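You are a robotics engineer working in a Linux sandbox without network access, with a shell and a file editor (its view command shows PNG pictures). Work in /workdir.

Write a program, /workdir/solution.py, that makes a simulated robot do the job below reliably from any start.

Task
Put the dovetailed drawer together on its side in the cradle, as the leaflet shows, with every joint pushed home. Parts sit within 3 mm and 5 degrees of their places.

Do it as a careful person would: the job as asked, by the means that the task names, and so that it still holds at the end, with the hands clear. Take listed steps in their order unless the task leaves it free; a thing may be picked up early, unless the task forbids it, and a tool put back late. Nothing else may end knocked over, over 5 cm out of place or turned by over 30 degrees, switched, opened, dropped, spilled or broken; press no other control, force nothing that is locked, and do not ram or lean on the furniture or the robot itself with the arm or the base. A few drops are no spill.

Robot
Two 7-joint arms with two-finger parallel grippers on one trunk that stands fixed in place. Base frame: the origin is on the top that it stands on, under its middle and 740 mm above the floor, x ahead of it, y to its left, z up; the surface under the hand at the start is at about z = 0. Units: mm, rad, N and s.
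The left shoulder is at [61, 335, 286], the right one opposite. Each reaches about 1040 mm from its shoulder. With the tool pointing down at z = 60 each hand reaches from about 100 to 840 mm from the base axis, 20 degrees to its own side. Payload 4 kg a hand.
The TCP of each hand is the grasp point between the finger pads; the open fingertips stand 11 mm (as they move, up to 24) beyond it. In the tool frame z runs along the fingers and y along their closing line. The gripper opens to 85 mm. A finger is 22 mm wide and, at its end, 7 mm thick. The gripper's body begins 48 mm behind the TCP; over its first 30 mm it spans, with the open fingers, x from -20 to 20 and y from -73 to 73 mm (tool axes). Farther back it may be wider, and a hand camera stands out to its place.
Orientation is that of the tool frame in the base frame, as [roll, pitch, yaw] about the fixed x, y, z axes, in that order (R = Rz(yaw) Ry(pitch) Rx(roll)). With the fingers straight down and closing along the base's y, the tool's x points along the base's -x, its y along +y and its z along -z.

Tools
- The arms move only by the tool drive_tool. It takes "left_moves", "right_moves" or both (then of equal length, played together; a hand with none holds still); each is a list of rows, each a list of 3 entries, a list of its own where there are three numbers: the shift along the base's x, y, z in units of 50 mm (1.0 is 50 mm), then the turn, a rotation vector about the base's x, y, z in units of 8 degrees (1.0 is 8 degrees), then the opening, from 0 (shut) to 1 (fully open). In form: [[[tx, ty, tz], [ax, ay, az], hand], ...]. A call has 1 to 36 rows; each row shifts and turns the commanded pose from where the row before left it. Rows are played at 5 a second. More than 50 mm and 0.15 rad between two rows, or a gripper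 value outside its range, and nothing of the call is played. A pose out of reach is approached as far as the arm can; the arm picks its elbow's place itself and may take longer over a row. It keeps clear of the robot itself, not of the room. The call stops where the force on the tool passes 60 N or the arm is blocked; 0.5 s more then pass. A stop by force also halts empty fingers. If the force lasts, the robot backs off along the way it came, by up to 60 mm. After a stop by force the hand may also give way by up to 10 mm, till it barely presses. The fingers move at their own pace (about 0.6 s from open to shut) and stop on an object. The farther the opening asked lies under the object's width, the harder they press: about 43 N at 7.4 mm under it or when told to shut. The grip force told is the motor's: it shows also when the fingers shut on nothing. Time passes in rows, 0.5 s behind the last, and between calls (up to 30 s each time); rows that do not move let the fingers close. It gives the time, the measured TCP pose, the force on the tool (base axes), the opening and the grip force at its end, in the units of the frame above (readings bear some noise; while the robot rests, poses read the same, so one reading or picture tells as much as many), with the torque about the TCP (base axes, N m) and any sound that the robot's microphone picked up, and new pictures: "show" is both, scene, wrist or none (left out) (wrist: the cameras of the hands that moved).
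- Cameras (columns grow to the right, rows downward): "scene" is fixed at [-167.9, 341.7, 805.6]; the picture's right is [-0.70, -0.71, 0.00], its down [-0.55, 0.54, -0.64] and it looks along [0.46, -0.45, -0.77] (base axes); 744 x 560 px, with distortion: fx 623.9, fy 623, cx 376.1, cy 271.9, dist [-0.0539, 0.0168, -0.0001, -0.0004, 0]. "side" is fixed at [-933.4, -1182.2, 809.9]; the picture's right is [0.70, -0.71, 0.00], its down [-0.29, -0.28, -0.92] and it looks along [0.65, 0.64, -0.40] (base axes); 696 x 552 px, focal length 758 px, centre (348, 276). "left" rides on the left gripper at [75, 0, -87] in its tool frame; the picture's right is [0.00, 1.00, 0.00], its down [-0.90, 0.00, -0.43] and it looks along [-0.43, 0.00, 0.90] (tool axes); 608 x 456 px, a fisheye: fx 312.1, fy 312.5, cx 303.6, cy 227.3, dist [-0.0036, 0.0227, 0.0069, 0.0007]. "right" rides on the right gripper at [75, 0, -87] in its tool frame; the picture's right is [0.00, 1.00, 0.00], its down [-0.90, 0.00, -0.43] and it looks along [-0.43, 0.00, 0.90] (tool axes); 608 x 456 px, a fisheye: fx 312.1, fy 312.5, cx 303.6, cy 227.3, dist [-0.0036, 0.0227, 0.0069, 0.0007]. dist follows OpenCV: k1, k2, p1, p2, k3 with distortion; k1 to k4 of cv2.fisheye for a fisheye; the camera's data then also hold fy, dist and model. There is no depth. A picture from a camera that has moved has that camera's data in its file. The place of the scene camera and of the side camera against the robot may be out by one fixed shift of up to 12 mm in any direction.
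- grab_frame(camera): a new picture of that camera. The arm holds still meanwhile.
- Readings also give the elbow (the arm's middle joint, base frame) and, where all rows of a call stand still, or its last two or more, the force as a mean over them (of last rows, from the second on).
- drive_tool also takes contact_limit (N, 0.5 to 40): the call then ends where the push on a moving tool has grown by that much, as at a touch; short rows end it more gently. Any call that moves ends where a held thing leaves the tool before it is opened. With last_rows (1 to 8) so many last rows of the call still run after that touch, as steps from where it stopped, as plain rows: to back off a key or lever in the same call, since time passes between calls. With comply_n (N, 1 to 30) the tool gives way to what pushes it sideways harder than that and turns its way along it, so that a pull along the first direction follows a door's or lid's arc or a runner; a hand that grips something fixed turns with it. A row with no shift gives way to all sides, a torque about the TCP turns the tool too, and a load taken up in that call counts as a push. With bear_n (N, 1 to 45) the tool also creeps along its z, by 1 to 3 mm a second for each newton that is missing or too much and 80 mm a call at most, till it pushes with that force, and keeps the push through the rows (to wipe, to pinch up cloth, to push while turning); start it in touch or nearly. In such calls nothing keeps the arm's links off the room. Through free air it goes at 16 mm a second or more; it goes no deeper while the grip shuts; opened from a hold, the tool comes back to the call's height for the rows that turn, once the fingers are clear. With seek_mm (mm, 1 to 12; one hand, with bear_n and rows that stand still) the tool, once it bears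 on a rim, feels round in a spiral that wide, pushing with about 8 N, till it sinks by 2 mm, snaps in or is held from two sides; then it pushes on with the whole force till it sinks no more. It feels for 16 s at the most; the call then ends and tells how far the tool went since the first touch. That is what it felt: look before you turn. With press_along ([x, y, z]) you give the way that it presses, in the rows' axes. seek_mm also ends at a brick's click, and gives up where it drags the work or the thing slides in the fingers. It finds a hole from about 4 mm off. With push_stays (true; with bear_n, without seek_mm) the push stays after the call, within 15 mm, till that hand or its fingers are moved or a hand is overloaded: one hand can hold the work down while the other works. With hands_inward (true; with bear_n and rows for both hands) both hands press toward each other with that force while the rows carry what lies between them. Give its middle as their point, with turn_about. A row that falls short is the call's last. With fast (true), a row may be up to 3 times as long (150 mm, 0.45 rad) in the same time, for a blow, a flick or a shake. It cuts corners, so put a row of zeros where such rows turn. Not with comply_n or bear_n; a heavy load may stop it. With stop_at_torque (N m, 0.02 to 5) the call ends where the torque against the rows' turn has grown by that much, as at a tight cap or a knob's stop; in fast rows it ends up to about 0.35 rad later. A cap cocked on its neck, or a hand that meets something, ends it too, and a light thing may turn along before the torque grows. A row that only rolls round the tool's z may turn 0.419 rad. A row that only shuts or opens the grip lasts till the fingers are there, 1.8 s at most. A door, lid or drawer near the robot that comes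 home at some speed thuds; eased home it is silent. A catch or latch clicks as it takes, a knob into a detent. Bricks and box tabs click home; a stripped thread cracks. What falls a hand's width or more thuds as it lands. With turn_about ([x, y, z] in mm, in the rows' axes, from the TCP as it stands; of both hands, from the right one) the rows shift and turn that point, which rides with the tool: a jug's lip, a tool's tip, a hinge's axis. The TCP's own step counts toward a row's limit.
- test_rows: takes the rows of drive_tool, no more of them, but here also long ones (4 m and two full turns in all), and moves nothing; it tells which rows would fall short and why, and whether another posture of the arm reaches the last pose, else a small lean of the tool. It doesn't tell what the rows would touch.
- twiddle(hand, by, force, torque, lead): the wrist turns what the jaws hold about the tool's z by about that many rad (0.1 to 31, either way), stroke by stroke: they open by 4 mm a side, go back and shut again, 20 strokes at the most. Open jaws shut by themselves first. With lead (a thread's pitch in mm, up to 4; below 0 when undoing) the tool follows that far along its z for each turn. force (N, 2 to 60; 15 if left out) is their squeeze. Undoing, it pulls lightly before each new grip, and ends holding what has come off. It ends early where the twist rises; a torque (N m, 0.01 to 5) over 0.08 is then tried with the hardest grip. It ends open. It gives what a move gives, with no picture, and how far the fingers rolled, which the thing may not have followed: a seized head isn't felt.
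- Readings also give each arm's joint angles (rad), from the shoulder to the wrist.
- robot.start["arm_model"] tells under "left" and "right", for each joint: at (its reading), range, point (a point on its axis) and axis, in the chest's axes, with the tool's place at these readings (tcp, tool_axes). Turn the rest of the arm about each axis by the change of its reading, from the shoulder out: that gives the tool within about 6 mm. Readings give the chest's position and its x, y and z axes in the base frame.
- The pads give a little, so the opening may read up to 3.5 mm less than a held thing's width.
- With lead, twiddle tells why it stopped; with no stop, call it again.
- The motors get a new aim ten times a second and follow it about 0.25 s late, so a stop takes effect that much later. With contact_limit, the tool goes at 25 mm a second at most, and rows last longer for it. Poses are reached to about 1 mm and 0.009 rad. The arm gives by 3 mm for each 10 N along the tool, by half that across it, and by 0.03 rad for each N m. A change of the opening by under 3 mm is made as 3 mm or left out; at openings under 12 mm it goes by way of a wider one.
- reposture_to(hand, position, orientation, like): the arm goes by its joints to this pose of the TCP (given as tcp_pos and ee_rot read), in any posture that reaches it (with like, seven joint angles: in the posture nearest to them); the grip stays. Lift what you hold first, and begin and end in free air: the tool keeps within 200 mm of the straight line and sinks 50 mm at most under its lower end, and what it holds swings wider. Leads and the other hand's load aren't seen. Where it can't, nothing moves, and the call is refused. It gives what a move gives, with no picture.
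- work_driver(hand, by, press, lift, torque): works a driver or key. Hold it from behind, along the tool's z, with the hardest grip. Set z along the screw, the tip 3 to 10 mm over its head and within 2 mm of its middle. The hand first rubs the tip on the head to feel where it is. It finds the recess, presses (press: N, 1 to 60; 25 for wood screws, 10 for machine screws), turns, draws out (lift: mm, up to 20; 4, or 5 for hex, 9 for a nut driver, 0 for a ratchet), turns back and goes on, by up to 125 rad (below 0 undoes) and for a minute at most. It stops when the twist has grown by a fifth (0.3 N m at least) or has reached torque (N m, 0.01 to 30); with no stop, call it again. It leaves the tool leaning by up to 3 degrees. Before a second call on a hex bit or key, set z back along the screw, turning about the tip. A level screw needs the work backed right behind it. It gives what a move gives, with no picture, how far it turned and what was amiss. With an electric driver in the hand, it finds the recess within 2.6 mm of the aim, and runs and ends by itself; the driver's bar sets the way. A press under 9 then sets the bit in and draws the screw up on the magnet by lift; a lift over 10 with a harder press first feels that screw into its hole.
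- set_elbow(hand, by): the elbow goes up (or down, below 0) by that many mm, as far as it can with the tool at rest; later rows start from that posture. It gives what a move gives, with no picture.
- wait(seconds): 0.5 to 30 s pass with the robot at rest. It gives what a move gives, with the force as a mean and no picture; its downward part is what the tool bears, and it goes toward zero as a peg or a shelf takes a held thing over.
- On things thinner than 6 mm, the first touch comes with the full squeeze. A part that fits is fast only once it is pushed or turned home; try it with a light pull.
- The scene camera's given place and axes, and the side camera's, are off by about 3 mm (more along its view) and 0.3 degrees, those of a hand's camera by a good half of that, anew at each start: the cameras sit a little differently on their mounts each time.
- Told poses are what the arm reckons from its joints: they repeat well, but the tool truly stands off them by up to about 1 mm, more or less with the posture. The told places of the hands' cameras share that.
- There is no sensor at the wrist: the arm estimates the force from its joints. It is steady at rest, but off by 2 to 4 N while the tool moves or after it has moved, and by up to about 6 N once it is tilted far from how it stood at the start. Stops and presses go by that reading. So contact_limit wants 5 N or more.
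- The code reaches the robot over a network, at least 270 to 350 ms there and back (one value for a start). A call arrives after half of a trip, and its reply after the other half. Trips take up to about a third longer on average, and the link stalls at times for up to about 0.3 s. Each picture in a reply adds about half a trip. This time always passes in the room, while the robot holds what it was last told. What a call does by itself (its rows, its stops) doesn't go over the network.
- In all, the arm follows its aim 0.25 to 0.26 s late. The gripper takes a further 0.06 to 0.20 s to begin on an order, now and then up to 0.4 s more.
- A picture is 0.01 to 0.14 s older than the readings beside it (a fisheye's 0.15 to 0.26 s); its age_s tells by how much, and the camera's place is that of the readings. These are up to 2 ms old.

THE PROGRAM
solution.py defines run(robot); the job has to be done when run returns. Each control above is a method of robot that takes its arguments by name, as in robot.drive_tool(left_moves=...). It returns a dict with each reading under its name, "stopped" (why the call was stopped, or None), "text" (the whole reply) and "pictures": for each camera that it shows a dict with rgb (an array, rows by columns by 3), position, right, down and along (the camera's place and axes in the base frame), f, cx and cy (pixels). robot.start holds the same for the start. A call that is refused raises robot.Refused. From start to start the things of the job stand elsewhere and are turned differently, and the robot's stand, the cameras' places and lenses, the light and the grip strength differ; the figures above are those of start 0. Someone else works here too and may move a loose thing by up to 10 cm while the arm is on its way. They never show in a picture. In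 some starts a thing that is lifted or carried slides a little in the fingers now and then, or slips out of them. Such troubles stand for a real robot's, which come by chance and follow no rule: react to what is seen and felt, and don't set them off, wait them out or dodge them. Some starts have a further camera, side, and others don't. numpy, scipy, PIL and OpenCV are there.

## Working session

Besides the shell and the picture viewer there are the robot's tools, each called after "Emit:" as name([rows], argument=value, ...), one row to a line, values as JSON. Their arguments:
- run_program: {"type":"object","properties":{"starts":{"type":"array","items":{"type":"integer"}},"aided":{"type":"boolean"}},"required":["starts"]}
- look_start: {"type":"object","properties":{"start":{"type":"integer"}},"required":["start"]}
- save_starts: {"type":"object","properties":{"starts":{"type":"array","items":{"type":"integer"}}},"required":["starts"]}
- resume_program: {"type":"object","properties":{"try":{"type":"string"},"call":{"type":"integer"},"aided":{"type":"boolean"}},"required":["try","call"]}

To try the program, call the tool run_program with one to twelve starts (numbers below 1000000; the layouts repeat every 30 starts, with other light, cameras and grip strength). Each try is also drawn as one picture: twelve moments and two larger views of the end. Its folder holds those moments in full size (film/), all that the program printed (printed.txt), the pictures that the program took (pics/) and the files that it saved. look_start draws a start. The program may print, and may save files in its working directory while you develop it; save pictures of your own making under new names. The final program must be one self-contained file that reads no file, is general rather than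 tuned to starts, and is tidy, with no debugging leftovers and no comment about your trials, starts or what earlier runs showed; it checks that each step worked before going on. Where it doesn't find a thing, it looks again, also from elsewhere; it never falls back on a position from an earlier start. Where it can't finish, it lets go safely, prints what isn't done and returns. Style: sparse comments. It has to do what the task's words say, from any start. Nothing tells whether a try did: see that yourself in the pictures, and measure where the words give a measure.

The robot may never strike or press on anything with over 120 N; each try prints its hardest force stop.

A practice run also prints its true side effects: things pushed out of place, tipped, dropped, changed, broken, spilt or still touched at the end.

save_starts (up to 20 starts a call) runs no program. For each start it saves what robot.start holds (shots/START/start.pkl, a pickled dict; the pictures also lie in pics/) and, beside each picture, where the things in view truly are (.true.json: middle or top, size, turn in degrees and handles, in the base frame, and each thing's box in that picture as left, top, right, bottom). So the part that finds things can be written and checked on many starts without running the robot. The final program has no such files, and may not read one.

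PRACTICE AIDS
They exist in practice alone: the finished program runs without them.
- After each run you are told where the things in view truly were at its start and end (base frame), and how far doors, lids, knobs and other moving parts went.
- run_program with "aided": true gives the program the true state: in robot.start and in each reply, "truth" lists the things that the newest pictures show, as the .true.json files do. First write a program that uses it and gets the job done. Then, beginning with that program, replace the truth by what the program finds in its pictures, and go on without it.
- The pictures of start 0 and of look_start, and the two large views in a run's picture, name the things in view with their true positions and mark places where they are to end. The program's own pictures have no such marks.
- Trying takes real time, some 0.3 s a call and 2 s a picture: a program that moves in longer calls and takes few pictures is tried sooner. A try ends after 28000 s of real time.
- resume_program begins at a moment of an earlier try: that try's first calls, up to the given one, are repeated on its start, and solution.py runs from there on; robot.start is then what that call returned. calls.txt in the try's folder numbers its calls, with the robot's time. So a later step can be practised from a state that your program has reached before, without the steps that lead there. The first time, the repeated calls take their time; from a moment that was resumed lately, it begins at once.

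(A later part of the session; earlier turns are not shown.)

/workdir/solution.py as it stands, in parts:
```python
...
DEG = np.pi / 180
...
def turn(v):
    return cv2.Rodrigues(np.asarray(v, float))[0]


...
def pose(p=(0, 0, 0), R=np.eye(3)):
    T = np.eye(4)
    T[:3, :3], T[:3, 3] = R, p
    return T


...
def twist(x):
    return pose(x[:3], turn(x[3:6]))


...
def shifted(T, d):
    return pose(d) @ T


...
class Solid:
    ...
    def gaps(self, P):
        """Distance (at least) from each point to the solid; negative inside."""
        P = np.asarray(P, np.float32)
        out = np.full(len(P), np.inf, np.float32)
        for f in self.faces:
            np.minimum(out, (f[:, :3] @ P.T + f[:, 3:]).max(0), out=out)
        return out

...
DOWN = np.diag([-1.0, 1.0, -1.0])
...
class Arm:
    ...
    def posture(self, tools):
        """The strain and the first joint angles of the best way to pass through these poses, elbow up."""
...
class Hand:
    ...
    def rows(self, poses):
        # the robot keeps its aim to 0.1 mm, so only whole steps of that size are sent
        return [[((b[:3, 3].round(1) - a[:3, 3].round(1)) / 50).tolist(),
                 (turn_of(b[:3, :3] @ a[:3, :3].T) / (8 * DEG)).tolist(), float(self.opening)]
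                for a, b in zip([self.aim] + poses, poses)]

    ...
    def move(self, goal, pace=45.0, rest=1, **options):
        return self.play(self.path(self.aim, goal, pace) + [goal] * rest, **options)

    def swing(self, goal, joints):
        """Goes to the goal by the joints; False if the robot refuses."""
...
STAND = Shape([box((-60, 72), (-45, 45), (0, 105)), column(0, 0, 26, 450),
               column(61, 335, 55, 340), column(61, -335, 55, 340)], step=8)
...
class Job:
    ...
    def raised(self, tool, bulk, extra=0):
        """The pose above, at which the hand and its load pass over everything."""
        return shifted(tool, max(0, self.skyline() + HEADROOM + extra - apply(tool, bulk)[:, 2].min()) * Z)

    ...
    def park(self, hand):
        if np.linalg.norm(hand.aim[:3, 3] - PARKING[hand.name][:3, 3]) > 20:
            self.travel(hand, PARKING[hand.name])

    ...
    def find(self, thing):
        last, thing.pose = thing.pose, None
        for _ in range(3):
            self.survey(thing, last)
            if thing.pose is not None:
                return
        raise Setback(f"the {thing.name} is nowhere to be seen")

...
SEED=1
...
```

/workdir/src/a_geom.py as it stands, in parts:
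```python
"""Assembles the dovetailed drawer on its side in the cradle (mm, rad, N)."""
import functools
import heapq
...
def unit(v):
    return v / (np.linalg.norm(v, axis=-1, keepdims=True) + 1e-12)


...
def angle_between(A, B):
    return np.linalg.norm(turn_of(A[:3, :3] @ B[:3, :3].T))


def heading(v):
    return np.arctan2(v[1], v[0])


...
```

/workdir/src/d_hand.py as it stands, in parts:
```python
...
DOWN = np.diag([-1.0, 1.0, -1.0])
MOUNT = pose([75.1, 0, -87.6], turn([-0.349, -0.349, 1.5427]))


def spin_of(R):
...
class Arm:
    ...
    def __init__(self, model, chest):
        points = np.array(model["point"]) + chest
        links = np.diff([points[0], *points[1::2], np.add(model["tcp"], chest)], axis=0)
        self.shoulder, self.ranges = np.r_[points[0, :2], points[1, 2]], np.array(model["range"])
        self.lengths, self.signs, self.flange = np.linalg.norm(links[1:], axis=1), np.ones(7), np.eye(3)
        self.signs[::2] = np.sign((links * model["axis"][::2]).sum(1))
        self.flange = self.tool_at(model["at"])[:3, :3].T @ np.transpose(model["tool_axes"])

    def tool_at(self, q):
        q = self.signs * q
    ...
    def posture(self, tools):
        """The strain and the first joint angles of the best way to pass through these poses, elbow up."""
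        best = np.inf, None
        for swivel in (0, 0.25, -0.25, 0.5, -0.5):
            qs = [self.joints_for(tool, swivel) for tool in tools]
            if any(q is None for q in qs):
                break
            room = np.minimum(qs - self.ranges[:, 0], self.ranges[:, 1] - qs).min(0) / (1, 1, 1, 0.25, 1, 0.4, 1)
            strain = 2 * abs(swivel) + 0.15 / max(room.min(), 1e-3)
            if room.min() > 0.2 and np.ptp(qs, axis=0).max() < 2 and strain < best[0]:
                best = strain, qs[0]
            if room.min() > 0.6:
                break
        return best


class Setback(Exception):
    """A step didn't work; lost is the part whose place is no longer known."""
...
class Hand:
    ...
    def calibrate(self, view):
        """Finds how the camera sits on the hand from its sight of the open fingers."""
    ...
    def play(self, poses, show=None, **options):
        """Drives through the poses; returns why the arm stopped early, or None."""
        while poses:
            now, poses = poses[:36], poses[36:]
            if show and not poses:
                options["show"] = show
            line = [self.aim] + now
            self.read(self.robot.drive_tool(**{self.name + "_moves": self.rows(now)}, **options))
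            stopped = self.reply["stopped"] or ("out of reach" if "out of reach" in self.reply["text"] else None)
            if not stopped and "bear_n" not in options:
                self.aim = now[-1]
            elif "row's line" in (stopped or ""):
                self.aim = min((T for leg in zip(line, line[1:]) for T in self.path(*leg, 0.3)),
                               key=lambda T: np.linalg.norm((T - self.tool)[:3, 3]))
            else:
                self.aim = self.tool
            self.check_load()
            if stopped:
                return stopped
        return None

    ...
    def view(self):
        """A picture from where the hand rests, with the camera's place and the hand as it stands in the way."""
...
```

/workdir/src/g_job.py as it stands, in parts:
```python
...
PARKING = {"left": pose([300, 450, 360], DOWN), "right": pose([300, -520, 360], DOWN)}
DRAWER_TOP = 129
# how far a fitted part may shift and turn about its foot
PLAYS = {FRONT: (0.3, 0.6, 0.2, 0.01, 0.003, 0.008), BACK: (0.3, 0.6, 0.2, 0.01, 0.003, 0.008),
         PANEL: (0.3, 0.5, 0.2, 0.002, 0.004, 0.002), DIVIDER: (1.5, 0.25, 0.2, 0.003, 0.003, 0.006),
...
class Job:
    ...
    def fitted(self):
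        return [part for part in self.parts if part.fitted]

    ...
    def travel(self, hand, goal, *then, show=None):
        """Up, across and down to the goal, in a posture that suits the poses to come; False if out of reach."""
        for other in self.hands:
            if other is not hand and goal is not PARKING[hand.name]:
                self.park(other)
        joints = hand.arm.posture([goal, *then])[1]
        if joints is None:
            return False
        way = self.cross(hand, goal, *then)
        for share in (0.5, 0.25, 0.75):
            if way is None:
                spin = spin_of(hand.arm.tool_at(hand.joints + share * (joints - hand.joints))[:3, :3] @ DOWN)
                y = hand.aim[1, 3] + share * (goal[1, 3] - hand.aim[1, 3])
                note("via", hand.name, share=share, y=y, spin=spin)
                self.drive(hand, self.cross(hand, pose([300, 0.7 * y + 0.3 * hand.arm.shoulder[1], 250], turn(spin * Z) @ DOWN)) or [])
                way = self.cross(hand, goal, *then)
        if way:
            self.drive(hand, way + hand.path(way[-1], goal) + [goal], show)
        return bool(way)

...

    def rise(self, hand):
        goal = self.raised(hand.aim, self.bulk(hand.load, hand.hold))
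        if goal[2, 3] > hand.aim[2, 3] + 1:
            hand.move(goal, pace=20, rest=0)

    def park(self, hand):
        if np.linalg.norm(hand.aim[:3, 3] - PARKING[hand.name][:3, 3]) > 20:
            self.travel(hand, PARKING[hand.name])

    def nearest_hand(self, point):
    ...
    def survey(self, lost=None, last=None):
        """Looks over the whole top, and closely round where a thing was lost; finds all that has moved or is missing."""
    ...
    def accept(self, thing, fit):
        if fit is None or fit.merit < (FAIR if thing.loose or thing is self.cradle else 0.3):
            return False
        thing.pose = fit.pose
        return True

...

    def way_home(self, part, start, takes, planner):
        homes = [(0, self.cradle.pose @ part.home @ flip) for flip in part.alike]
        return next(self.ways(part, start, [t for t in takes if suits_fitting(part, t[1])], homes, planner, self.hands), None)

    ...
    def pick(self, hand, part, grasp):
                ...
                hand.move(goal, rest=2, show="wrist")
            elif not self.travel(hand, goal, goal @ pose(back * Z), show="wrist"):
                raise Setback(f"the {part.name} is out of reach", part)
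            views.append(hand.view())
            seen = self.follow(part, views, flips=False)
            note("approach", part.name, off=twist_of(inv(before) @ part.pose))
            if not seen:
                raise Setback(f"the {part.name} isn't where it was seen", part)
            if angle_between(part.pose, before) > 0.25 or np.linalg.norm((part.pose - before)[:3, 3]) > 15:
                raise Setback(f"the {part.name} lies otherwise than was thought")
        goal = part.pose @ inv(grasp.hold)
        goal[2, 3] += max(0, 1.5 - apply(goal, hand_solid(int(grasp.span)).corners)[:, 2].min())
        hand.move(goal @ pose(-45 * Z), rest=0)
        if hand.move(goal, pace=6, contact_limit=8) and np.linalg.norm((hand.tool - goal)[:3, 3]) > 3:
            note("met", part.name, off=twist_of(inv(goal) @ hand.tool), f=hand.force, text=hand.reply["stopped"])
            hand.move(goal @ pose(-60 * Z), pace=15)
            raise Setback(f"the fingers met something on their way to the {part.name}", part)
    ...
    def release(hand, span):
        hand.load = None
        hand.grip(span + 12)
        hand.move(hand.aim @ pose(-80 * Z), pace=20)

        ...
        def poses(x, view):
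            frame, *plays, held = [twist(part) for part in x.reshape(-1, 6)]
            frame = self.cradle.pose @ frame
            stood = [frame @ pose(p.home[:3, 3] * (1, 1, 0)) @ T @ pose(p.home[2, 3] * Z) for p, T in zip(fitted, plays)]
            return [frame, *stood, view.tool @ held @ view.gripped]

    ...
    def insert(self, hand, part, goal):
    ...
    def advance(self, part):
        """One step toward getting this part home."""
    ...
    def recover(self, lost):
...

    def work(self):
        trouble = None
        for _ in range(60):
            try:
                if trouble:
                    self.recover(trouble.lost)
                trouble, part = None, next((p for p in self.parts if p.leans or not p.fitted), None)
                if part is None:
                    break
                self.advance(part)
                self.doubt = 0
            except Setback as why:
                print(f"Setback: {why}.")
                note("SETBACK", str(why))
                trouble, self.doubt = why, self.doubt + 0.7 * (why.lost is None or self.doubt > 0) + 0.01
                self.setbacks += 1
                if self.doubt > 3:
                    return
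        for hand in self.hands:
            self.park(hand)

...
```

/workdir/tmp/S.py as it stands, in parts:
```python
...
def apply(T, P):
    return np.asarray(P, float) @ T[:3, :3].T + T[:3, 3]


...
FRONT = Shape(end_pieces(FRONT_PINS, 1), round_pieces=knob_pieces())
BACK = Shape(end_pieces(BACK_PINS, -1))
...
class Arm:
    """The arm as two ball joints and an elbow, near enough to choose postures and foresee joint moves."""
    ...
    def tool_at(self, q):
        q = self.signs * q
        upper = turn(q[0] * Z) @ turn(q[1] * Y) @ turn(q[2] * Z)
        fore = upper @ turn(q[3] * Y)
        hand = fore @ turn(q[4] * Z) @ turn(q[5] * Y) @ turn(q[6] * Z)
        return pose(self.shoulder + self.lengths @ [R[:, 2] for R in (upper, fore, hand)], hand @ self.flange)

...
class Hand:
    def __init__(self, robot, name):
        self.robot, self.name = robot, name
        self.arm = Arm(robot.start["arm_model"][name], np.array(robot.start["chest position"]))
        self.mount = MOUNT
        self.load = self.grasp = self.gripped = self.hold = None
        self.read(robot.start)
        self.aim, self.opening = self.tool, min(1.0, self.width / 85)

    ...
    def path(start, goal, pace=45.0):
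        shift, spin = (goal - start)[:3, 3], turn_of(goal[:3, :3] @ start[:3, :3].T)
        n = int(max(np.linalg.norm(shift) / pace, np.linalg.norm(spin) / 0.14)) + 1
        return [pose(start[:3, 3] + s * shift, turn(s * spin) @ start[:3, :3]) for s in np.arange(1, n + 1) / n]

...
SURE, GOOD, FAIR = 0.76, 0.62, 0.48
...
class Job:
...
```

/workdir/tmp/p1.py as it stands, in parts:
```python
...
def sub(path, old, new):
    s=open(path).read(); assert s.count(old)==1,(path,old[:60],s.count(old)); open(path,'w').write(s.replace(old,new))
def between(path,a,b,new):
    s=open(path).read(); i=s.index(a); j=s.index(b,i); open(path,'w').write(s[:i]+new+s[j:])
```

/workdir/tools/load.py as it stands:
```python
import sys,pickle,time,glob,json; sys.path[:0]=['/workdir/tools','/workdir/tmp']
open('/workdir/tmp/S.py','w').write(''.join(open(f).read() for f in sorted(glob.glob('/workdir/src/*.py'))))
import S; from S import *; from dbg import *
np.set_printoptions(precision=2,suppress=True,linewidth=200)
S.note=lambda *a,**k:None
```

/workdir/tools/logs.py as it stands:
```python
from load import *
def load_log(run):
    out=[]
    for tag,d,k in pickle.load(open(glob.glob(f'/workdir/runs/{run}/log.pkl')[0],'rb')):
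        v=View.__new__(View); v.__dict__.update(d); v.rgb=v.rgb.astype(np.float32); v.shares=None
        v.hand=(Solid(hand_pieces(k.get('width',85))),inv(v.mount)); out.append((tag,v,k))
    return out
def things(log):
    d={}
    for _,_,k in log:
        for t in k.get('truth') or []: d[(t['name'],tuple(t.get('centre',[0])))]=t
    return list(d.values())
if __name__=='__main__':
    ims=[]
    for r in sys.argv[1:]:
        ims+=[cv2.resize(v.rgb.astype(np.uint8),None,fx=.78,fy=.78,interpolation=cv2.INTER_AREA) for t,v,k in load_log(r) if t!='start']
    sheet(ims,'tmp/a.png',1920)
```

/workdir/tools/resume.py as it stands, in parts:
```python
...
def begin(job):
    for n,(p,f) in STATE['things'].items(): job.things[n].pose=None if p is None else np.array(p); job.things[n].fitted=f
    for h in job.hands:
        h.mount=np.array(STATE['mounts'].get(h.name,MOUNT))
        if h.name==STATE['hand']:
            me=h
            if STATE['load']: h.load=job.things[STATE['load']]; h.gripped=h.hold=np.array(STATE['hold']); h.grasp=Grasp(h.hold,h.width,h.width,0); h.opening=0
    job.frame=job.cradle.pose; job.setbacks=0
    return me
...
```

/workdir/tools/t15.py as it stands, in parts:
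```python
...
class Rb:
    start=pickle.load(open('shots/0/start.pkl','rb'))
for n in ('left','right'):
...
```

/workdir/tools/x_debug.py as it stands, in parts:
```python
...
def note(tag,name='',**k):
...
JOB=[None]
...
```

View /workdir/runs/031_start0/film.png

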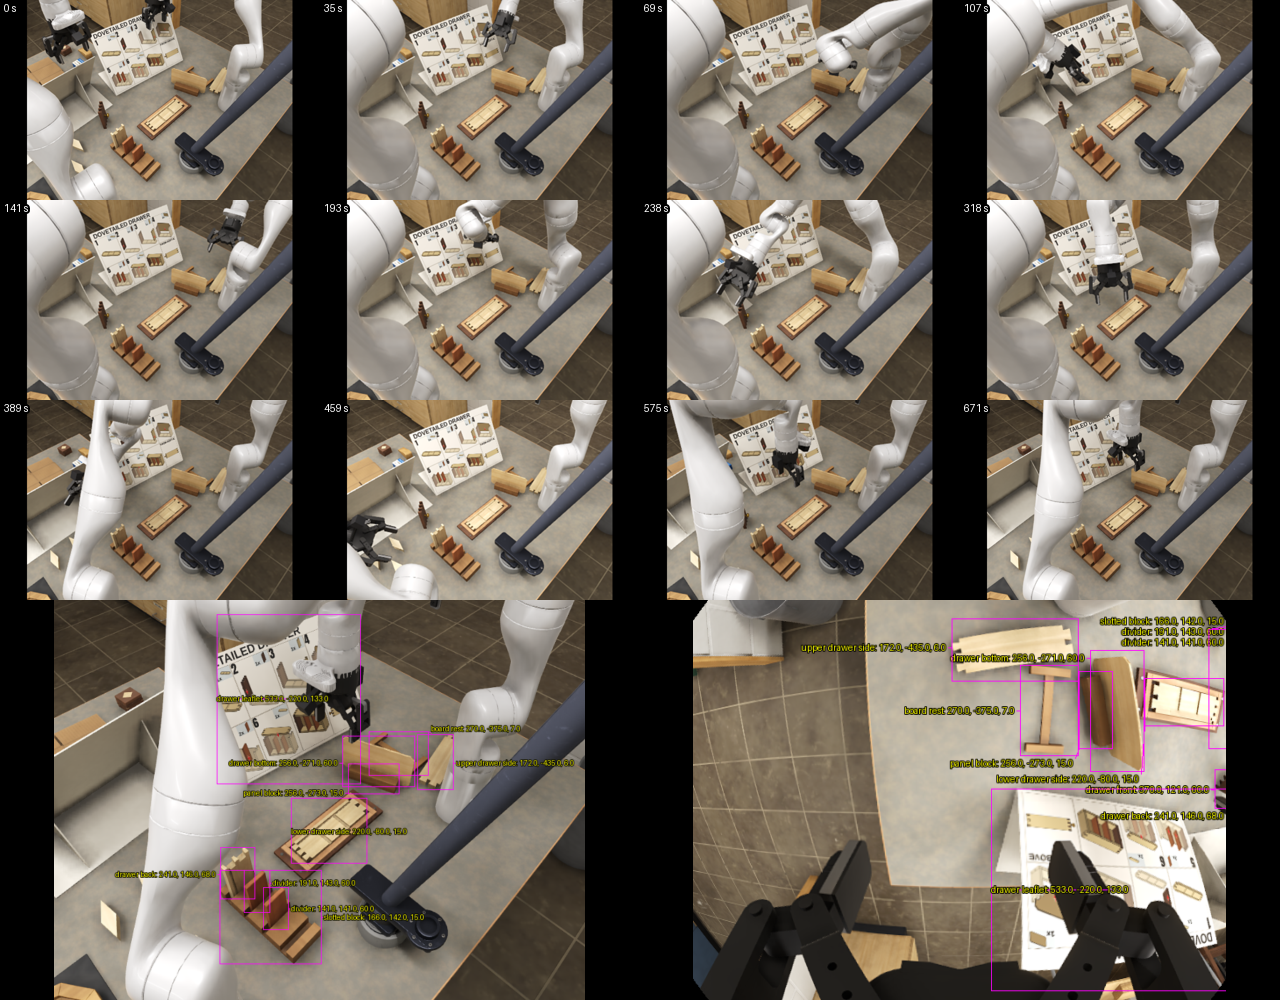

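```bash
cd /workdir; export OMP_NUM_THREADS=1 OPENBLAS_NUM_THREADS=1; python - <<'EOF'
import json,glob,sys
sys.path[:0]=['tools']
from logs import *
for n in range(30):
    seen={}
    for f in glob.glob(f'shots/{n}/**/*.true.json',recursive=True):
        d=json.load(open(f))
        for t in (d if isinstance(d,list) else d.get('things',[])):
            c=t.get('centre'); s=t.get('size')
            if c and s and c[2]+s[2]/2>135 and 'drawer' not in t['name']: seen[t['name']]='%s%s'%(t['name'].replace(' leaflet','L'),[int(a) for a in c])
    print(n,' '.join(seen.values()).replace(', ',','),end=' | ')
print()
st=pickle.load(open('shots/0/start.pkl','rb')); arms={n:Arm(st['arm_model'][n],np.array(st['chest position'])) for n in ('left','right')}
bulk=Job.bulk()
for name,q0,q,low,end,ok,how,down,q1 in pickle.load(open('runs/031_start0/rec.pkl','rb')):
    sw=np.vstack([apply(arms[name].tool_at(x),bulk) for x in np.linspace(q0,q,20)]); lo=sw[sw[:,2]<280]
    if len(lo) and (np.abs(lo[:,1]).max()>520 or lo[:,0].max()>520 or lo[:,2].min()<130): print(name,lo.min(0).round(),lo.max(0).round())
EOF
```

```text
0 cartonL[531,255,133] | 1 cartonL[631,405,133] | 2 cartonL[631,355,133] | 3 cartonL[581,205,133] | 4 cartonL[631,255,133] | 5 cartonL[531,355,133] | 6 cartonL[631,355,133] | 7 cartonL[631,355,133] | 8 cartonL[581,355,133] | 9 cartonL[581,305,133] | 10 cartonL[581,255,133] | 11 cartonL[581,305,133] | 12 cartonL[531,255,133] | 13 cartonL[631,255,133] | 14 cartonL[581,205,133] | 15 cartonL[631,305,133] | 16 cartonL[581,305,133] | 17 cartonL[581,405,133] | 18 cartonL[631,355,133] | 19 cartonL[631,255,133] | 20 cartonL[581,355,133] | 21 cartonL[581,305,133] | 22 cartonL[531,255,133] | 23 cartonL[631,355,133] | 24 cartonL[631,305,133] | 25 cartonL[581,305,133] | 26 cartonL[581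,355,133] | 27 cartonL[581,305,133] | 28 cartonL[631,355,133] | 29 cartonL[631,355,133] | 
right [ 200. -309.   85.] [433. 129. 280.]
right [ 256. -440.   97.] [486.  23. 280.]
right [  97. -441.  111.] [ 460. -127.  280.]
right [ 172. -222.  114.] [393. 183. 280.]
right [ 191. -300.   93.] [470. 174. 280.]
right [ 288. -231.  179.] [659. 183. 280.]
right [168.  18. 185.] [531. 241. 280.]
right [115. -34. 130.] [329. 232. 280.]
right [171. -84.  85.] [586. 141. 280.]
right [126. -68.  94.] [487. 230. 280.]
left [ 121. -210.   94.] [347.  61. 280.]
left [ 127. -210.  115.] [411. 250. 280.]
left [199. -95. 131.] [550. 431. 280.]
left [ 253. -120.  183.] [546.  75. 280.]
left [ 186. -121.  114.] [521. 318. 280.]
left [ 298. -171.  171.] [554. 431. 280.]
left [ 147. -189.  113.] [570. 345. 280.]
left [160. -39. 122.] [494. 519. 280.]
left [233. -80. 148.] [493. 521. 280.]
```

View /workdir/start0/pics/000_side.png

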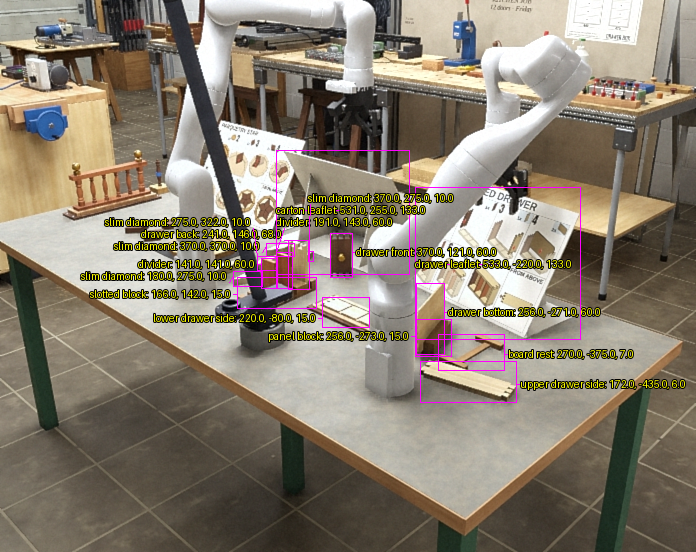

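```bash
cd /workdir; export OMP_NUM_THREADS=1 OPENBLAS_NUM_THREADS=1; grep -n -m1 -B12 "REFUSED" runs/027_start133/notes.txt | cut -d' ' -f1,3- | cut -c1-160 | grep -v -E "approach|accept"; cat > tools/e6.py <<'EOF'

def run(robot):
    job=JOB[0]=Job(robot); R,L=job.hands
    for h in job.hands: h.move(pose([*h.aim[:2,3],340],h.aim[:3,:3]))
    for h in job.hands: job.park(h)
    for h,x in ((R,[195.33,200,29,-1571,0,2721]),(L,[122.68,-89,28,1333,357,-2309]),(L,[136.39,-124.31,22.48,179,-775,420]),(R,[900,500,30,0,0,0]),(L,[130,-30,210,0,0,0]),(L,[130,335,60,0,0,0])):
        low=twist(np.array(x)*[1,1,1,1e-3,1e-3,1e-3])@pose(R=DOWN)
        for T in (low,shifted(low,220*Z)):
            r=robot.test_rows(**{h.name+'_moves':h.rows([T])}); print(T[:3,2],r['text'][:330].replace('(1 is at the shoulder)',''))
    print({k:v for k,v in r.items() if k!='text'}.keys())
EOF
(cat src/*.py tools/x_debug.py; cat tools/e6.py) > solution.py
```

```text
595-#925 slip front firm=q0.44 n109 x=[ 0.8  -0.32  0.83] best=q0.70 n113 bx=[  7.45  -3.35 114.06] moved=True
596-#927 down front off=[-0.15 0.06 -0.22 | 2 0 0] f=[-2.1  2.3  1.4]
597-#930 STOP out of reach f=[0.7 1.  0.2]
598-#930 via right share=0.50 y=-148.10 spin=3.13
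599-#931 STOP out of reach f=[0.9 1.6 0.2]
600-#932 STOP out of reach f=[0.8 1.7 0.3]
601-#932 via right share=0.25 y=37.85 spin=-1.58
602-#933 STOP out of reach f=[0.9 1.6 0.2]
603-#934 STOP out of reach f=[0.9 1.7 0.2]
604-#934 via right share=0.75 y=-334.05 spin=1.56
605-#935 STOP out of reach f=[0.8 1.7 0.2]
606-#936 STOP out of reach f=[0.8 1.7 0.2]
607:#937 REFUSED it found no way there; nothing moved 
```

Emit:
run_program(starts=[0], aided=true)

```text
start 0: the program ran to its end; ended at 40 s after 18 calls; force stops 0; side effects: none; picture: runs/032_start0/film.png
truly, at the start (base frame, mm): drawer front middle [370.0, 121.0, 60.0], turned 49.0 degrees; drawer back middle [241.0, 146.0, 68.0], turned 3.0 degrees; drawer bottom middle [256.0, -271.0, 60.0], turned 20.0 degrees; divider middle [141.0, 141.0, 60.0], turned 3.0 degrees; divider middle [191.0, 143.0, 60.0], turned 3.0 degrees; upper drawer side middle [172.0, -435.0, 6.0], turned 102.0 degrees; drawer leaflet middle [533.0, -220.0, 133.0], turned -97.0 degrees; carton leaflet middle [531.0, 255.0, 133.0], turned 90.0 degrees; panel block middle [256.0, -273.0, 15.0], turned -70.0 degrees; board rest middle [270.0, -375.0, 7.0], turned -90.0 degrees; slim diamond middle [370.0, 275.0, 10.0], turned -83.0 degrees; lower drawer side middle [220.0, -80.0, 15.0], turned -90.0 degrees; slim diamond middle [370.0, 370.0, 10.0], turned -99.0 degrees; slim diamond middle [275.0, 322.0, 10.0], turned -86.0 degrees; slotted block middle [166.0, 142.0, 15.0], turned 3.0 degrees; slim diamond middle [180.0, 275.0, 10.0], turned -96.0 degrees
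truly, at the end (base frame, mm): drawer front middle [370.0, 121.0, 60.0], turned 49.0 degrees; drawer back middle [241.0, 146.0, 68.0], turned 3.0 degrees; drawer bottom middle [256.0, -271.0, 60.0], turned 20.0 degrees; divider middle [141.0, 141.0, 60.0], turned 3.0 degrees; divider middle [191.0, 143.0, 60.0], turned 3.0 degrees; upper drawer side middle [172.0, -435.0, 6.0], turned 102.0 degrees; slim diamond middle [370.0, 370.0, 10.0], turned -99.0 degrees; ten-sided frame middle [235.0, 550.0, 12.0], turned -90.0 degrees; slim diamond middle [275.0, 322.0, 10.0], turned -86.0 degrees; slim diamond middle [180.0, 370.0, 10.0], turned -82.0 degrees; board rest middle [270.0, -375.0, 7.0], turned -90.0 degrees; slim diamond middle [370.0, 275.0, 10.0], turned -83.0 degrees; slim diamond middle [180.0, 275.0, 10.0], turned -96.0 degrees; carton leaflet middle [531.0, 255.0, 133.0], turned 90.0 degrees; panel block middle [256.0, -273.0, 15.0], turned -70.0 degrees; parquetry leaflet middle [539.0, 710.0, 133.0], turned -90.0 degrees
[ 0.87  0.   -0.5 ] right hand would fall short: row 1 (row 1: joint 4 at its end ; short by 488.0 mm and 1.92 rad; another posture of the arm reaches the last pose)
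[ 0.87  0.   -0.5 ] right hand would fall short: row 1 (row 1: joint 6, 7 at its end ; short by 380.0 mm and 1.623 rad; another posture of the arm reaches the last pose)
[ 0.75  0.43 -0.5 ] left hand would fall short: row 1 (row 1: the arm would meet the robot's body; short by 265.0 mm and 1.082 rad; another posture of the arm reaches the last pose)
[ 0.75  0.43 -0.5 ] left hand would fall short: row 1 (row 1: the arm would meet the robot's body; short by 182.0 mm and 0.855 rad; another posture of the arm reaches the last pose)
[ 0.64  0.31 -0.7 ] left hand would fall short: row 1 (row 1: the arm would meet the robot's body; short by 370.0 mm and 0.489 rad; another posture of the arm reaches the last pose)
[ 0.64  0.31 -0.7 ] left hand would fall short: row 1 (row 1: the arm would meet the robot's body; short by 309.0 mm and 0.454 rad; another posture of the arm reaches the last pose)
[ 0.  0. -1.] right hand would fall short: row 1 (row 1: joint 7 at its end ; short by 631.0 mm and 0.0 rad; no clear posture reaches the last pose from here)
[ 0.  0. -1.] right hand would fall short: row 1 (row 1: joint 6, 7 at its end ; short by 646.0 mm and 0.0 rad; no clear posture reaches the last pose from here)
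[ 0.  0. -1.] left hand would fall short: row 1 (row 1: the arm would meet the robot's body; short by 151.0 mm and 0.0 rad; another posture of the arm reaches the last pose)
[ 0.  0. -1.] left hand would fall short: row 1 (row 1: the arm would meet the robot's body; short by 143.0 mm and 0.0 rad; another posture of the arm reaches the last pose)
[ 0.  0. -1.] left hand would fall short: row 1 (row 1: joint 4 at its end ; short by 135.0 mm and 0.0 rad; no clear posture reaches the last pose from here)
[ 0.  0. -1.] every row is in reach
dict_keys(['stopped', 'every row is in reach', 'truth', 'pictures'])
```

```bash
cd /workdir; export OMP_NUM_THREADS=1 OPENBLAS_NUM_THREADS=1; cat > tools/e6.py <<'EOF'

def short(r):
    t=r['text']; i=t.find('(')
    return 'ok' if 'short' not in t else t[i:i+230].replace('(1 is at the shoulder)','').replace('\n',' ')
def run(robot):
    job=JOB[0]=Job(robot); rng=np.random.default_rng(SEED); rec=[]
    for h in job.hands: h.move(pose([*h.aim[:2,3],340],h.aim[:3,:3]))
    for hand in job.hands:
        for o in job.hands:
            if o is not hand: job.park(o); other=o
        side=np.sign(hand.arm.shoulder[1]); n=0; bulk=job.bulk()
        while n<110:
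            p=[rng.uniform(100,260),side*rng.uniform(-260,200),rng.uniform(20,110)] if rng.random()<.75 else [rng.uniform(200,400),side*rng.uniform(-300,-150),rng.uniform(20,110)]
            low=pose(p,turn(rng.uniform(-np.pi,np.pi)*Z)@turn(rng.choice([0,0,30,45,45,60,-30,-45,-45,-60])*DEG*Y)@DOWN)
            end=job.raised(low,bulk,45); strain,q=hand.arm.posture([end,low])
            if q is None or STAND.gaps(apply(low,bulk)).min()<2 or apply(end,bulk)[:,0].max()>430: continue
            n+=1; q0=hand.joints.copy()
            ok=hand.swing(end,q); how='swing' if ok else ''
            if not ok:
                k=int(np.abs(q-q0).max()/0.8)+2
                for i in range(1,k+1):
                    qi=q0+(q-q0)*i/k; T=job.raised(hand.arm.tool_at(qi),bulk,45) if i<k else end
                    ok=hand.swing(T,qi); how+='+' if ok else '-'
            down=short(robot.test_rows(**{hand.name+'_moves':hand.rows(hand.path(end,low))})) if ok else ''
            rec.append((hand.name,q0,q,low,end,ok,how,down,hand.joints.copy(),other.joints.copy()))
    pickle.dump(rec,open('rec.pkl','wb'))
EOF
(cat src/*.py tools/x_debug.py; echo SEED=2; cat tools/e6.py) > solution.py
```

```text
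(no output)
```

Emit:
run_program(starts=[1])

```text
start 1: the program ran to its end; ended at 1813 s after 489 calls; force stops 0; side effects: none; picture: runs/033_start1/film.png
truly, at the start (base frame, mm): drawer front middle [184.0, 120.0, 60.0], turned -105.0 degrees; drawer back middle [458.0, 223.0, 68.0], turned -7.0 degrees; drawer bottom middle [307.0, -101.0, 60.0], turned 15.0 degrees; divider middle [359.0, 234.0, 60.0], turned -7.0 degrees; divider middle [409.0, 228.0, 60.0], turned -7.0 degrees; upper drawer side middle [218.0, -283.0, 15.0], turned -113.0 degrees; drawer leaflet middle [577.0, -86.0, 133.0], turned -89.0 degrees; slotted block middle [384.0, 231.0, 15.0], turned -7.0 degrees; slim diamond middle [470.0, 425.0, 10.0], turned -83.0 degrees; carton leaflet middle [631.0, 405.0, 133.0], turned 90.0 degrees; panel block middle [308.0, -103.0, 15.0], turned -75.0 degrees; slim diamond middle [375.0, 472.0, 10.0], turned -86.0 degrees; slim diamond middle [280.0, 425.0, 10.0], turned -96.0 degrees; lower drawer side middle [320.0, 70.0, 15.0], turned -90.0 degrees; slim diamond middle [470.0, 520.0, 10.0], turned -99.0 degrees; board rest middle [290.0, -229.0, 7.0], turned -116.0 degrees
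truly, at the end (base frame, mm): drawer front middle [184.0, 120.0, 60.0], turned -105.0 degrees; drawer back middle [458.0, 223.0, 68.0], turned -7.0 degrees; drawer bottom middle [307.0, -101.0, 60.0], turned 15.0 degrees; divider middle [359.0, 234.0, 60.0], turned -7.0 degrees; divider middle [409.0, 228.0, 60.0], turned -7.0 degrees; upper drawer side middle [218.0, -283.0, 15.0], turned -113.0 degrees; panel block middle [308.0, -103.0, 15.0], turned -75.0 degrees; board rest middle [290.0, -229.0, 7.0], turned -116.0 degrees; lower drawer side middle [320.0, 70.0, 15.0], turned -90.0 degrees; drawer leaflet middle [577.0, -86.0, 133.0], turned -89.0 degrees; slotted block middle [384.0, 231.0, 15.0], turned -7.0 degrees
```

```bash
cd /workdir; export OMP_NUM_THREADS=1 OPENBLAS_NUM_THREADS=1; cat > tools/t28.py <<'EOF'
from logs import *
st=pickle.load(open('shots/1/start.pkl','rb')); arms={n:Arm(st['arm_model'][n],np.array(st['chest position'])) for n in ('left','right')}
print(arms['left'].lengths)
def chain(a,q):
    T=a.tool_at(q); s=a.signs*q; e=a.shoulder+a.lengths[0]*(turn(s[0]*Z)@turn(s[1]*Y))[:,2]; w=apply(T,-a.lengths[2]*Z)
    return np.array([a.shoulder*(1,1,0),a.shoulder,e,w,T[:3,3]])
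def dense(c): return np.vstack([np.linspace(a,b,20) for a,b in zip(c,c[1:])])
rows=[]
for name,q0,q,low,end,ok,how,down,q1,qo in pickle.load(open('runs/033_start1/rec.pkl','rb')):
    a=arms[name]; o=arms['left' if name=='right' else 'right']; ql=a.posture([low,end])[1]
    P=np.vstack([dense(chain(a,x))[40:] for x in (q,ql)]); O=dense(chain(o,qo))
    cam=apply(end,[90,0,-100]); 
    rows.append((np.linalg.norm(P[:,:2],axis=1).min(),cKDTree(O).query(P)[0].min(),np.linalg.norm(cam[:2]),chain(a,q)[3],name,how,down,np.abs(q1-q).max()))
bad=[r for r in rows if r[5]!='swing' or r[6]!='ok' or r[7]>.4]
print(len(rows),len(bad))
for r in sorted(bad,key=lambda r:r[0]): print('mast %d other %d cam %d'%r[:3],r[3].round(),r[4],r[5],r[6][:70].replace('row ',''),'off%.1f'%r[7])
good=[r for r in rows if not any(r is b for b in bad)]
print('good mast',sorted(int(r[0]) for r in good)[:25]); print('good other',sorted(int(r[1]) for r in good)[:15]); print('good cam',sorted(int(r[2]) for r in good)[:15])
EOF
python tools/t28.py | sed 's/  */ /g'
```

```text
[420.89 314.38 309.5 ]
220 12
mast 1 other 127 cam 238 [-38. 205. 486.] right +++- off0.6
mast 10 other 162 cam 141 [-54. -52. 406.] left +---- off2.2
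mast 19 other 166 cam 133 [ 89. 162. 437.] right ++++ ok off0.0
mast 23 other 97 cam 250 [ -6. -253. 377.] left swing (2: the arm would meet the other arm; short by 22.0 mm and 0.0 rad off0.0
mast 30 other 250 cam 193 [-14. 83. 377.] right +++++- off0.6
mast 42 other 252 cam 136 [ -81. -112. 377.] left +++++++- off0.7
mast 49 other 161 cam 167 [-105. 155. 406.] right +- off0.3
mast 67 other 202 cam 83 [-93. 50. 439.] right +++- off0.4
mast 71 other 226 cam 147 [-108. 74. 437.] right +++- off0.6
mast 111 other 134 cam 182 [ 149. -229. 526.] left ++- off0.3
mast 145 other 197 cam 373 [ 180. -108. 486.] left +++ ok off0.0
mast 157 other 85 cam 134 [120. 275. 486.] right ++++++- off0.7
good mast [3, 5, 6, 7, 7, 8, 10, 11, 15, 23, 30, 37, 39, 46, 46, 48, 48, 50, 50, 52, 52, 55, 60, 60, 67]
good other [93, 101, 102, 106, 108, 122, 126, 128, 135, 136, 137, 143, 144, 146, 147]
good cam [57, 96, 101, 112, 119, 121, 124, 128, 129, 129, 131, 132, 134, 138, 147]
```

```bash
cd /workdir; export OMP_NUM_THREADS=1 OPENBLAS_NUM_THREADS=1; cat > tmp/p3.py <<'EOF'
import sys; sys.path.insert(0,'/workdir/tmp')
from p1 import *
D,G,F='src/d_hand.py','src/g_job.py','src/f_plan.py'
sub(D,'''        self.flange = self.tool_at(model["at"])[:3, :3].T @ np.transpose(model["tool_axes"])
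''','''        self.flange = self.tool_at(model["at"])[:3, :3].T @ np.transpose(model["tool_axes"])
        self.barred = []
''')
sub(D,'''        best = np.inf, None
        for swivel in (0, 0.25, -0.25, 0.5, -0.5):
''','''        best = np.inf, None
        # the wrist keeps in front of the mast and away from the other arm
        ahead, aside = np.min([apply(tool, -self.lengths[2] * Z)[:2] * np.sign(self.shoulder[:2]) for tool in tools], axis=0)
        cramp = max(0, 100 - ahead) / 50 + max(0, -100 - aside) / 60
        if cramp > 2 or any(close(tool, T, 50, 0.3) for tool in tools for T in self.barred):
            return best
        for swivel in (0, 0.25, -0.25, 0.5, -0.5):
''')
sub(D,'strain = 2 * abs(swivel) + 0.15','strain = cramp + 2 * abs(swivel) + 0.15')
sub('src/a_geom.py','''def heading(v):''','''def close(A, B, distance, angle):
    return np.linalg.norm((A - B)[:3, 3]) < distance and angle_between(A, B) < angle


def heading(v):''')
between(G,'        if way:\n            self.drive(hand, way','    def rise','''        arrived = bool(way) and self.drive(hand, way + hand.path(way[-1], goal) + [goal], show)
        if not arrived and goal is not PARKING[hand.name]:
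            hand.arm.barred.append(goal)
        return arrived

    @staticmethod
    def drive(hand, poses, show=None):
        """False if the poses are out of reach."""
        stopped = hand.play(poses, show)
        if stopped and stopped != OUT_OF_REACH:
            raise Setback(f"the {hand.name} hand was stopped on its way: {stopped}")
        return not stopped or close(hand.tool, poses[-1], 4, 0.03)

''')
sub(D,'''stopped = self.reply["stopped"] or ("out of reach" if "out of reach" in self.reply["text"] else None)''','''stopped = self.reply["stopped"] or (OUT_OF_REACH if OUT_OF_REACH in self.reply["text"] else None)''')
sub(D,'''turn([-0.349, -0.349, 1.5427]))
''','''turn([-0.349, -0.349, 1.5427]))
OUT_OF_REACH = "out of reach"
''')
sub(D,'if not stopped and "bear_n" not in options:','if not stopped:')
sub(G,'''        if np.linalg.norm(hand.aim[:3, 3] - PARKING[hand.name][:3, 3]) > 20:
            self.travel(hand, PARKING[hand.name])
''','''        spot = PARKING[hand.name]
        if not (close(hand.aim, spot, 20, 0.5) or self.travel(hand, spot)):
            hand.move(shifted(hand.aim, 80 * unit((spot - hand.aim)[:3, 3])), pace=10, contact_limit=8)
            self.travel(hand, spot)
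''')
sub(G,'if angle_between(part.pose, before) > 0.25 or np.linalg.norm((part.pose - before)[:3, 3]) > 15:','if not close(part.pose, before, 15, 0.25):')
sub(G,'''        if fit is None or fit.merit < (FAIR if thing.loose or thing is self.cradle else 0.3):''','''        if fit is None or fit.merit < (GOOD if thing is self.cradle else FAIR if thing.loose else 0.3):''')
sub(G,'''        homes = [(0, self.cradle.pose @ part.home @ flip) for flip in part.alike]
''','''        if part.shape in (FRONT, BACK) and start[2, 2] < 0.8:
            return None
        homes = [(0, self.cradle.pose @ part.home @ flip) for flip in part.alike]
''')
sub(G,'''    def way_home(self, part, start, takes, planner):
''','''    def way_home(self, part, start, takes, planner):
        """A move into the drawer; the front and the back are stood up first, so that their grooves can be seen."""
''')
between(G,'    def work(self):','def run(robot):\n    Job','''    def next_part(self):
        return next((part for part in self.parts if part.leans or not part.fitted), None)

    def work(self):
        trouble, most, tries = None, 0, 0
        while tries < PATIENCE and (trouble or self.next_part()):
            self.doubt = np.clip(0.4 * (tries - 2), 0, 3)
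            try:
                if trouble:
                    self.recover(trouble.lost)
                trouble = None
                if self.next_part():
                    self.advance(self.next_part())
            except Setback as why:
                print(f"Setback: {why}.")
                note("SETBACK", str(why))
                trouble = why
            tries += 1
            if len(self.fitted()) > most:
                most, tries = len(self.fitted()), 0
                for hand in self.hands:
                    hand.arm.barred = []

    def finish(self):
        """Lowers what a hand still holds till it is borne, clears the hands and says what is done."""
        for hand in self.hands:
            with contextlib.suppress(Setback):
                if hand.load:
                    hand.move(shifted(hand.aim, -hand.aim[2, 3] * Z), pace=4, contact_limit=6)
                    self.release(hand, hand.grasp.span)
            with contextlib.suppress(Setback):
                self.park(hand)
        undone = [part.name for part in self.parts if part.leans or not part.fitted]
        print("Not done: " + ", ".join(undone) + "." if undone else "The drawer is together.")

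    def run(self):
        with contextlib.suppress(Setback):
            for hand in self.hands:
                hand.calibrate(hand.view())
                hand.move(pose([*hand.aim[:2, 3], max(340, hand.aim[2, 3])], hand.aim[:3, :3]))
            self.survey()
        self.work()
        self.finish()


''')
sub(G,'DRAWER_TOP = 129\n','DRAWER_TOP = 129\nPATIENCE = 14\n')
sub('src/a_geom.py','import functools','import contextlib\nimport functools')
sub('tools/resume.py','; job.setbacks=0','')
EOF
python tmp/p3.py; bash tools/b.sh; for a in "026_start103 10 front" "026_start114 10 front" "026_start105 10 front" "027_start144 21 front" "027_start121 100 back"; do echo $a; python tools/t23.py $a; done
```

```text
026_start103 10 front
026_start114 10 front
026_start105 10 front
   right span50 cost6.0 [178. -77.  22.] [-0. -0. -1.] -> [166.  56.  24.] [-0.  0. -1.] up [ 0.6 -0.8  0. ] 2.4s
   left span12 cost0.0 [170.  76.  35.] [-0.83  0.07 -0.55] -> [198.  69.  47.] [ 0.25  0.43 -0.87] up [1. 0. 0.] 1.1s
   right span12 cost0.0 [175.  30.  47.] [-0.25 -0.43 -0.87] -> [ 166. -189.   29.] [-0.   -0.87 -0.5 ] up [0. 0. 1.] 0.4s
   left span12 cost0.0 [ 166. -208.  110.] [-0.   -0.26 -0.97] -> [319.  58. 119.] [-0.26  0.   -0.97] up [-0. -0.  1.] 0.1s
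027_start144 21 front
027_start121 100 back
   left span56 cost4.2 [ 164. -111.   23.] [ 0.    0.01 -1.  ] -> [158. -53.  21.] [-0. -0. -1.] up [0. 1. 0.] 4.2s
   left span56 cost5.1 [181. -14.  22.] [ 0.25  0.43 -0.87] -> [190. 208.  29.] [ 0.    0.87 -0.5 ] up [0. 0. 1.] 1.0s
   left span12 cost0.0 [190. 224. 110.] [-0.26  0.   -0.97] -> [320. -19. 120.] [ 0.26  0.   -0.97] up [0. 0. 1.] 0.1sTraceback (most recent call last):
  File "/workdir/tools/t23.py", line 21, in <module>
    chain(job,part)
    ~~~~~^^^^^^^^^^
  File "/workdir/tools/t23.py", line 12, in chain
    direct=job.way_home(*state); way=direct or job.way_on(*state,job.resting_places(part),job.hands)
                                               ~~~~~~~~~~^^^^^^^^^^^^^^^^^^^^^^^^^^^^^^^^^^^^^^^^^^^
  File "/workdir/tmp/S.py", line 1281, in way_on
    if self.way_home(*then) or self.way_on(*then, stages[:stage], self.hands):
                               ~~~~~~~~~~~^^^^^^^^^^^^^^^^^^^^^^^^^^^^^^^^^^^
  File "/workdir/tmp/S.py", line 1281, in way_on
    if self.way_home(*then) or self.way_on(*then, stages[:stage], self.hands):
       ~~~~~~~~~~~~~^^^^^^^
  File "/workdir/tmp/S.py", line 1273, in way_home
    homes = [(0, self.cradle.pose @ part.home @ flip) for flip in part.alike]
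                 ~~~~~~~~~~~~~~~~~^~~~~~~~~~~
ValueError: matmul: Input operand 0 does not have enough dimensions (has 0, gufunc core with signature (n?,k),(k,m?)->(n?,m?) requires 1)
Traceback (most recent call last):
  File "/workdir/tools/t23.py", line 21, in <module>
    chain(job,part)
    ~~~~~^^^^^^^^^^
  File "/workdir/tools/t23.py", line 12, in chain
    direct=job.way_home(*state); way=direct or job.way_on(*state,job.resting_places(part),job.hands)
                                               ~~~~~~~~~~^^^^^^^^^^^^^^^^^^^^^^^^^^^^^^^^^^^^^^^^^^^
  File "/workdir/tmp/S.py", line 1281, in way_on
    if self.way_home(*then) or self.way_on(*then, stages[:stage], self.hands):
                               ~~~~~~~~~~~^^^^^^^^^^^^^^^^^^^^^^^^^^^^^^^^^^^
  File "/workdir/tmp/S.py", line 1281, in way_on
    if self.way_home(*then) or self.way_on(*then, stages[:stage], self.hands):
       ~~~~~~~~~~~~~^^^^^^^
  File "/workdir/tmp/S.py", line 1273, in way_home
    homes = [(0, self.cradle.pose @ part.home @ flip) for flip in part.alike]
                 ~~~~~~~~~~~~~~~~~^~~~~~~~~~~
ValueError: matmul: Input operand 0 does not have enough dimensions (has 0, gufunc core with signature (n?,k),(k,m?)->(n?,m?) requires 1)
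Traceback (most recent call last):
  File "/workdir/tools/t23.py", line 21, in <module>
    chain(job,part)
    ~~~~~^^^^^^^^^^
  File "/workdir/tools/t23.py", line 11, in chain
    t0=time.time(); planner=Planner(part,job.known(part)); state=part,part.pose,job.takes(part,part.pose,planner),planner
                            ~~~~~~~^^^^^^^^^^^^^^^^^^^^^^
  File "/workdir/tmp/S.py", line 943, in __init__
    outline = ConvexHull(np.vstack([self.points[:, :2], apply(part.pose, part.bounds)[:, :2]])).equations
                                                        ~~~~~^^^^^^^^^^^^^^^^^^^^^^^^
  File "/workdir/tmp/S.py", line 42, in apply
    return np.asarray(P, float) @ T[:3, :3].T + T[:3, 3]
                                  ~^^^^^^^^
TypeError: 'NoneType' object is not subscriptable
```

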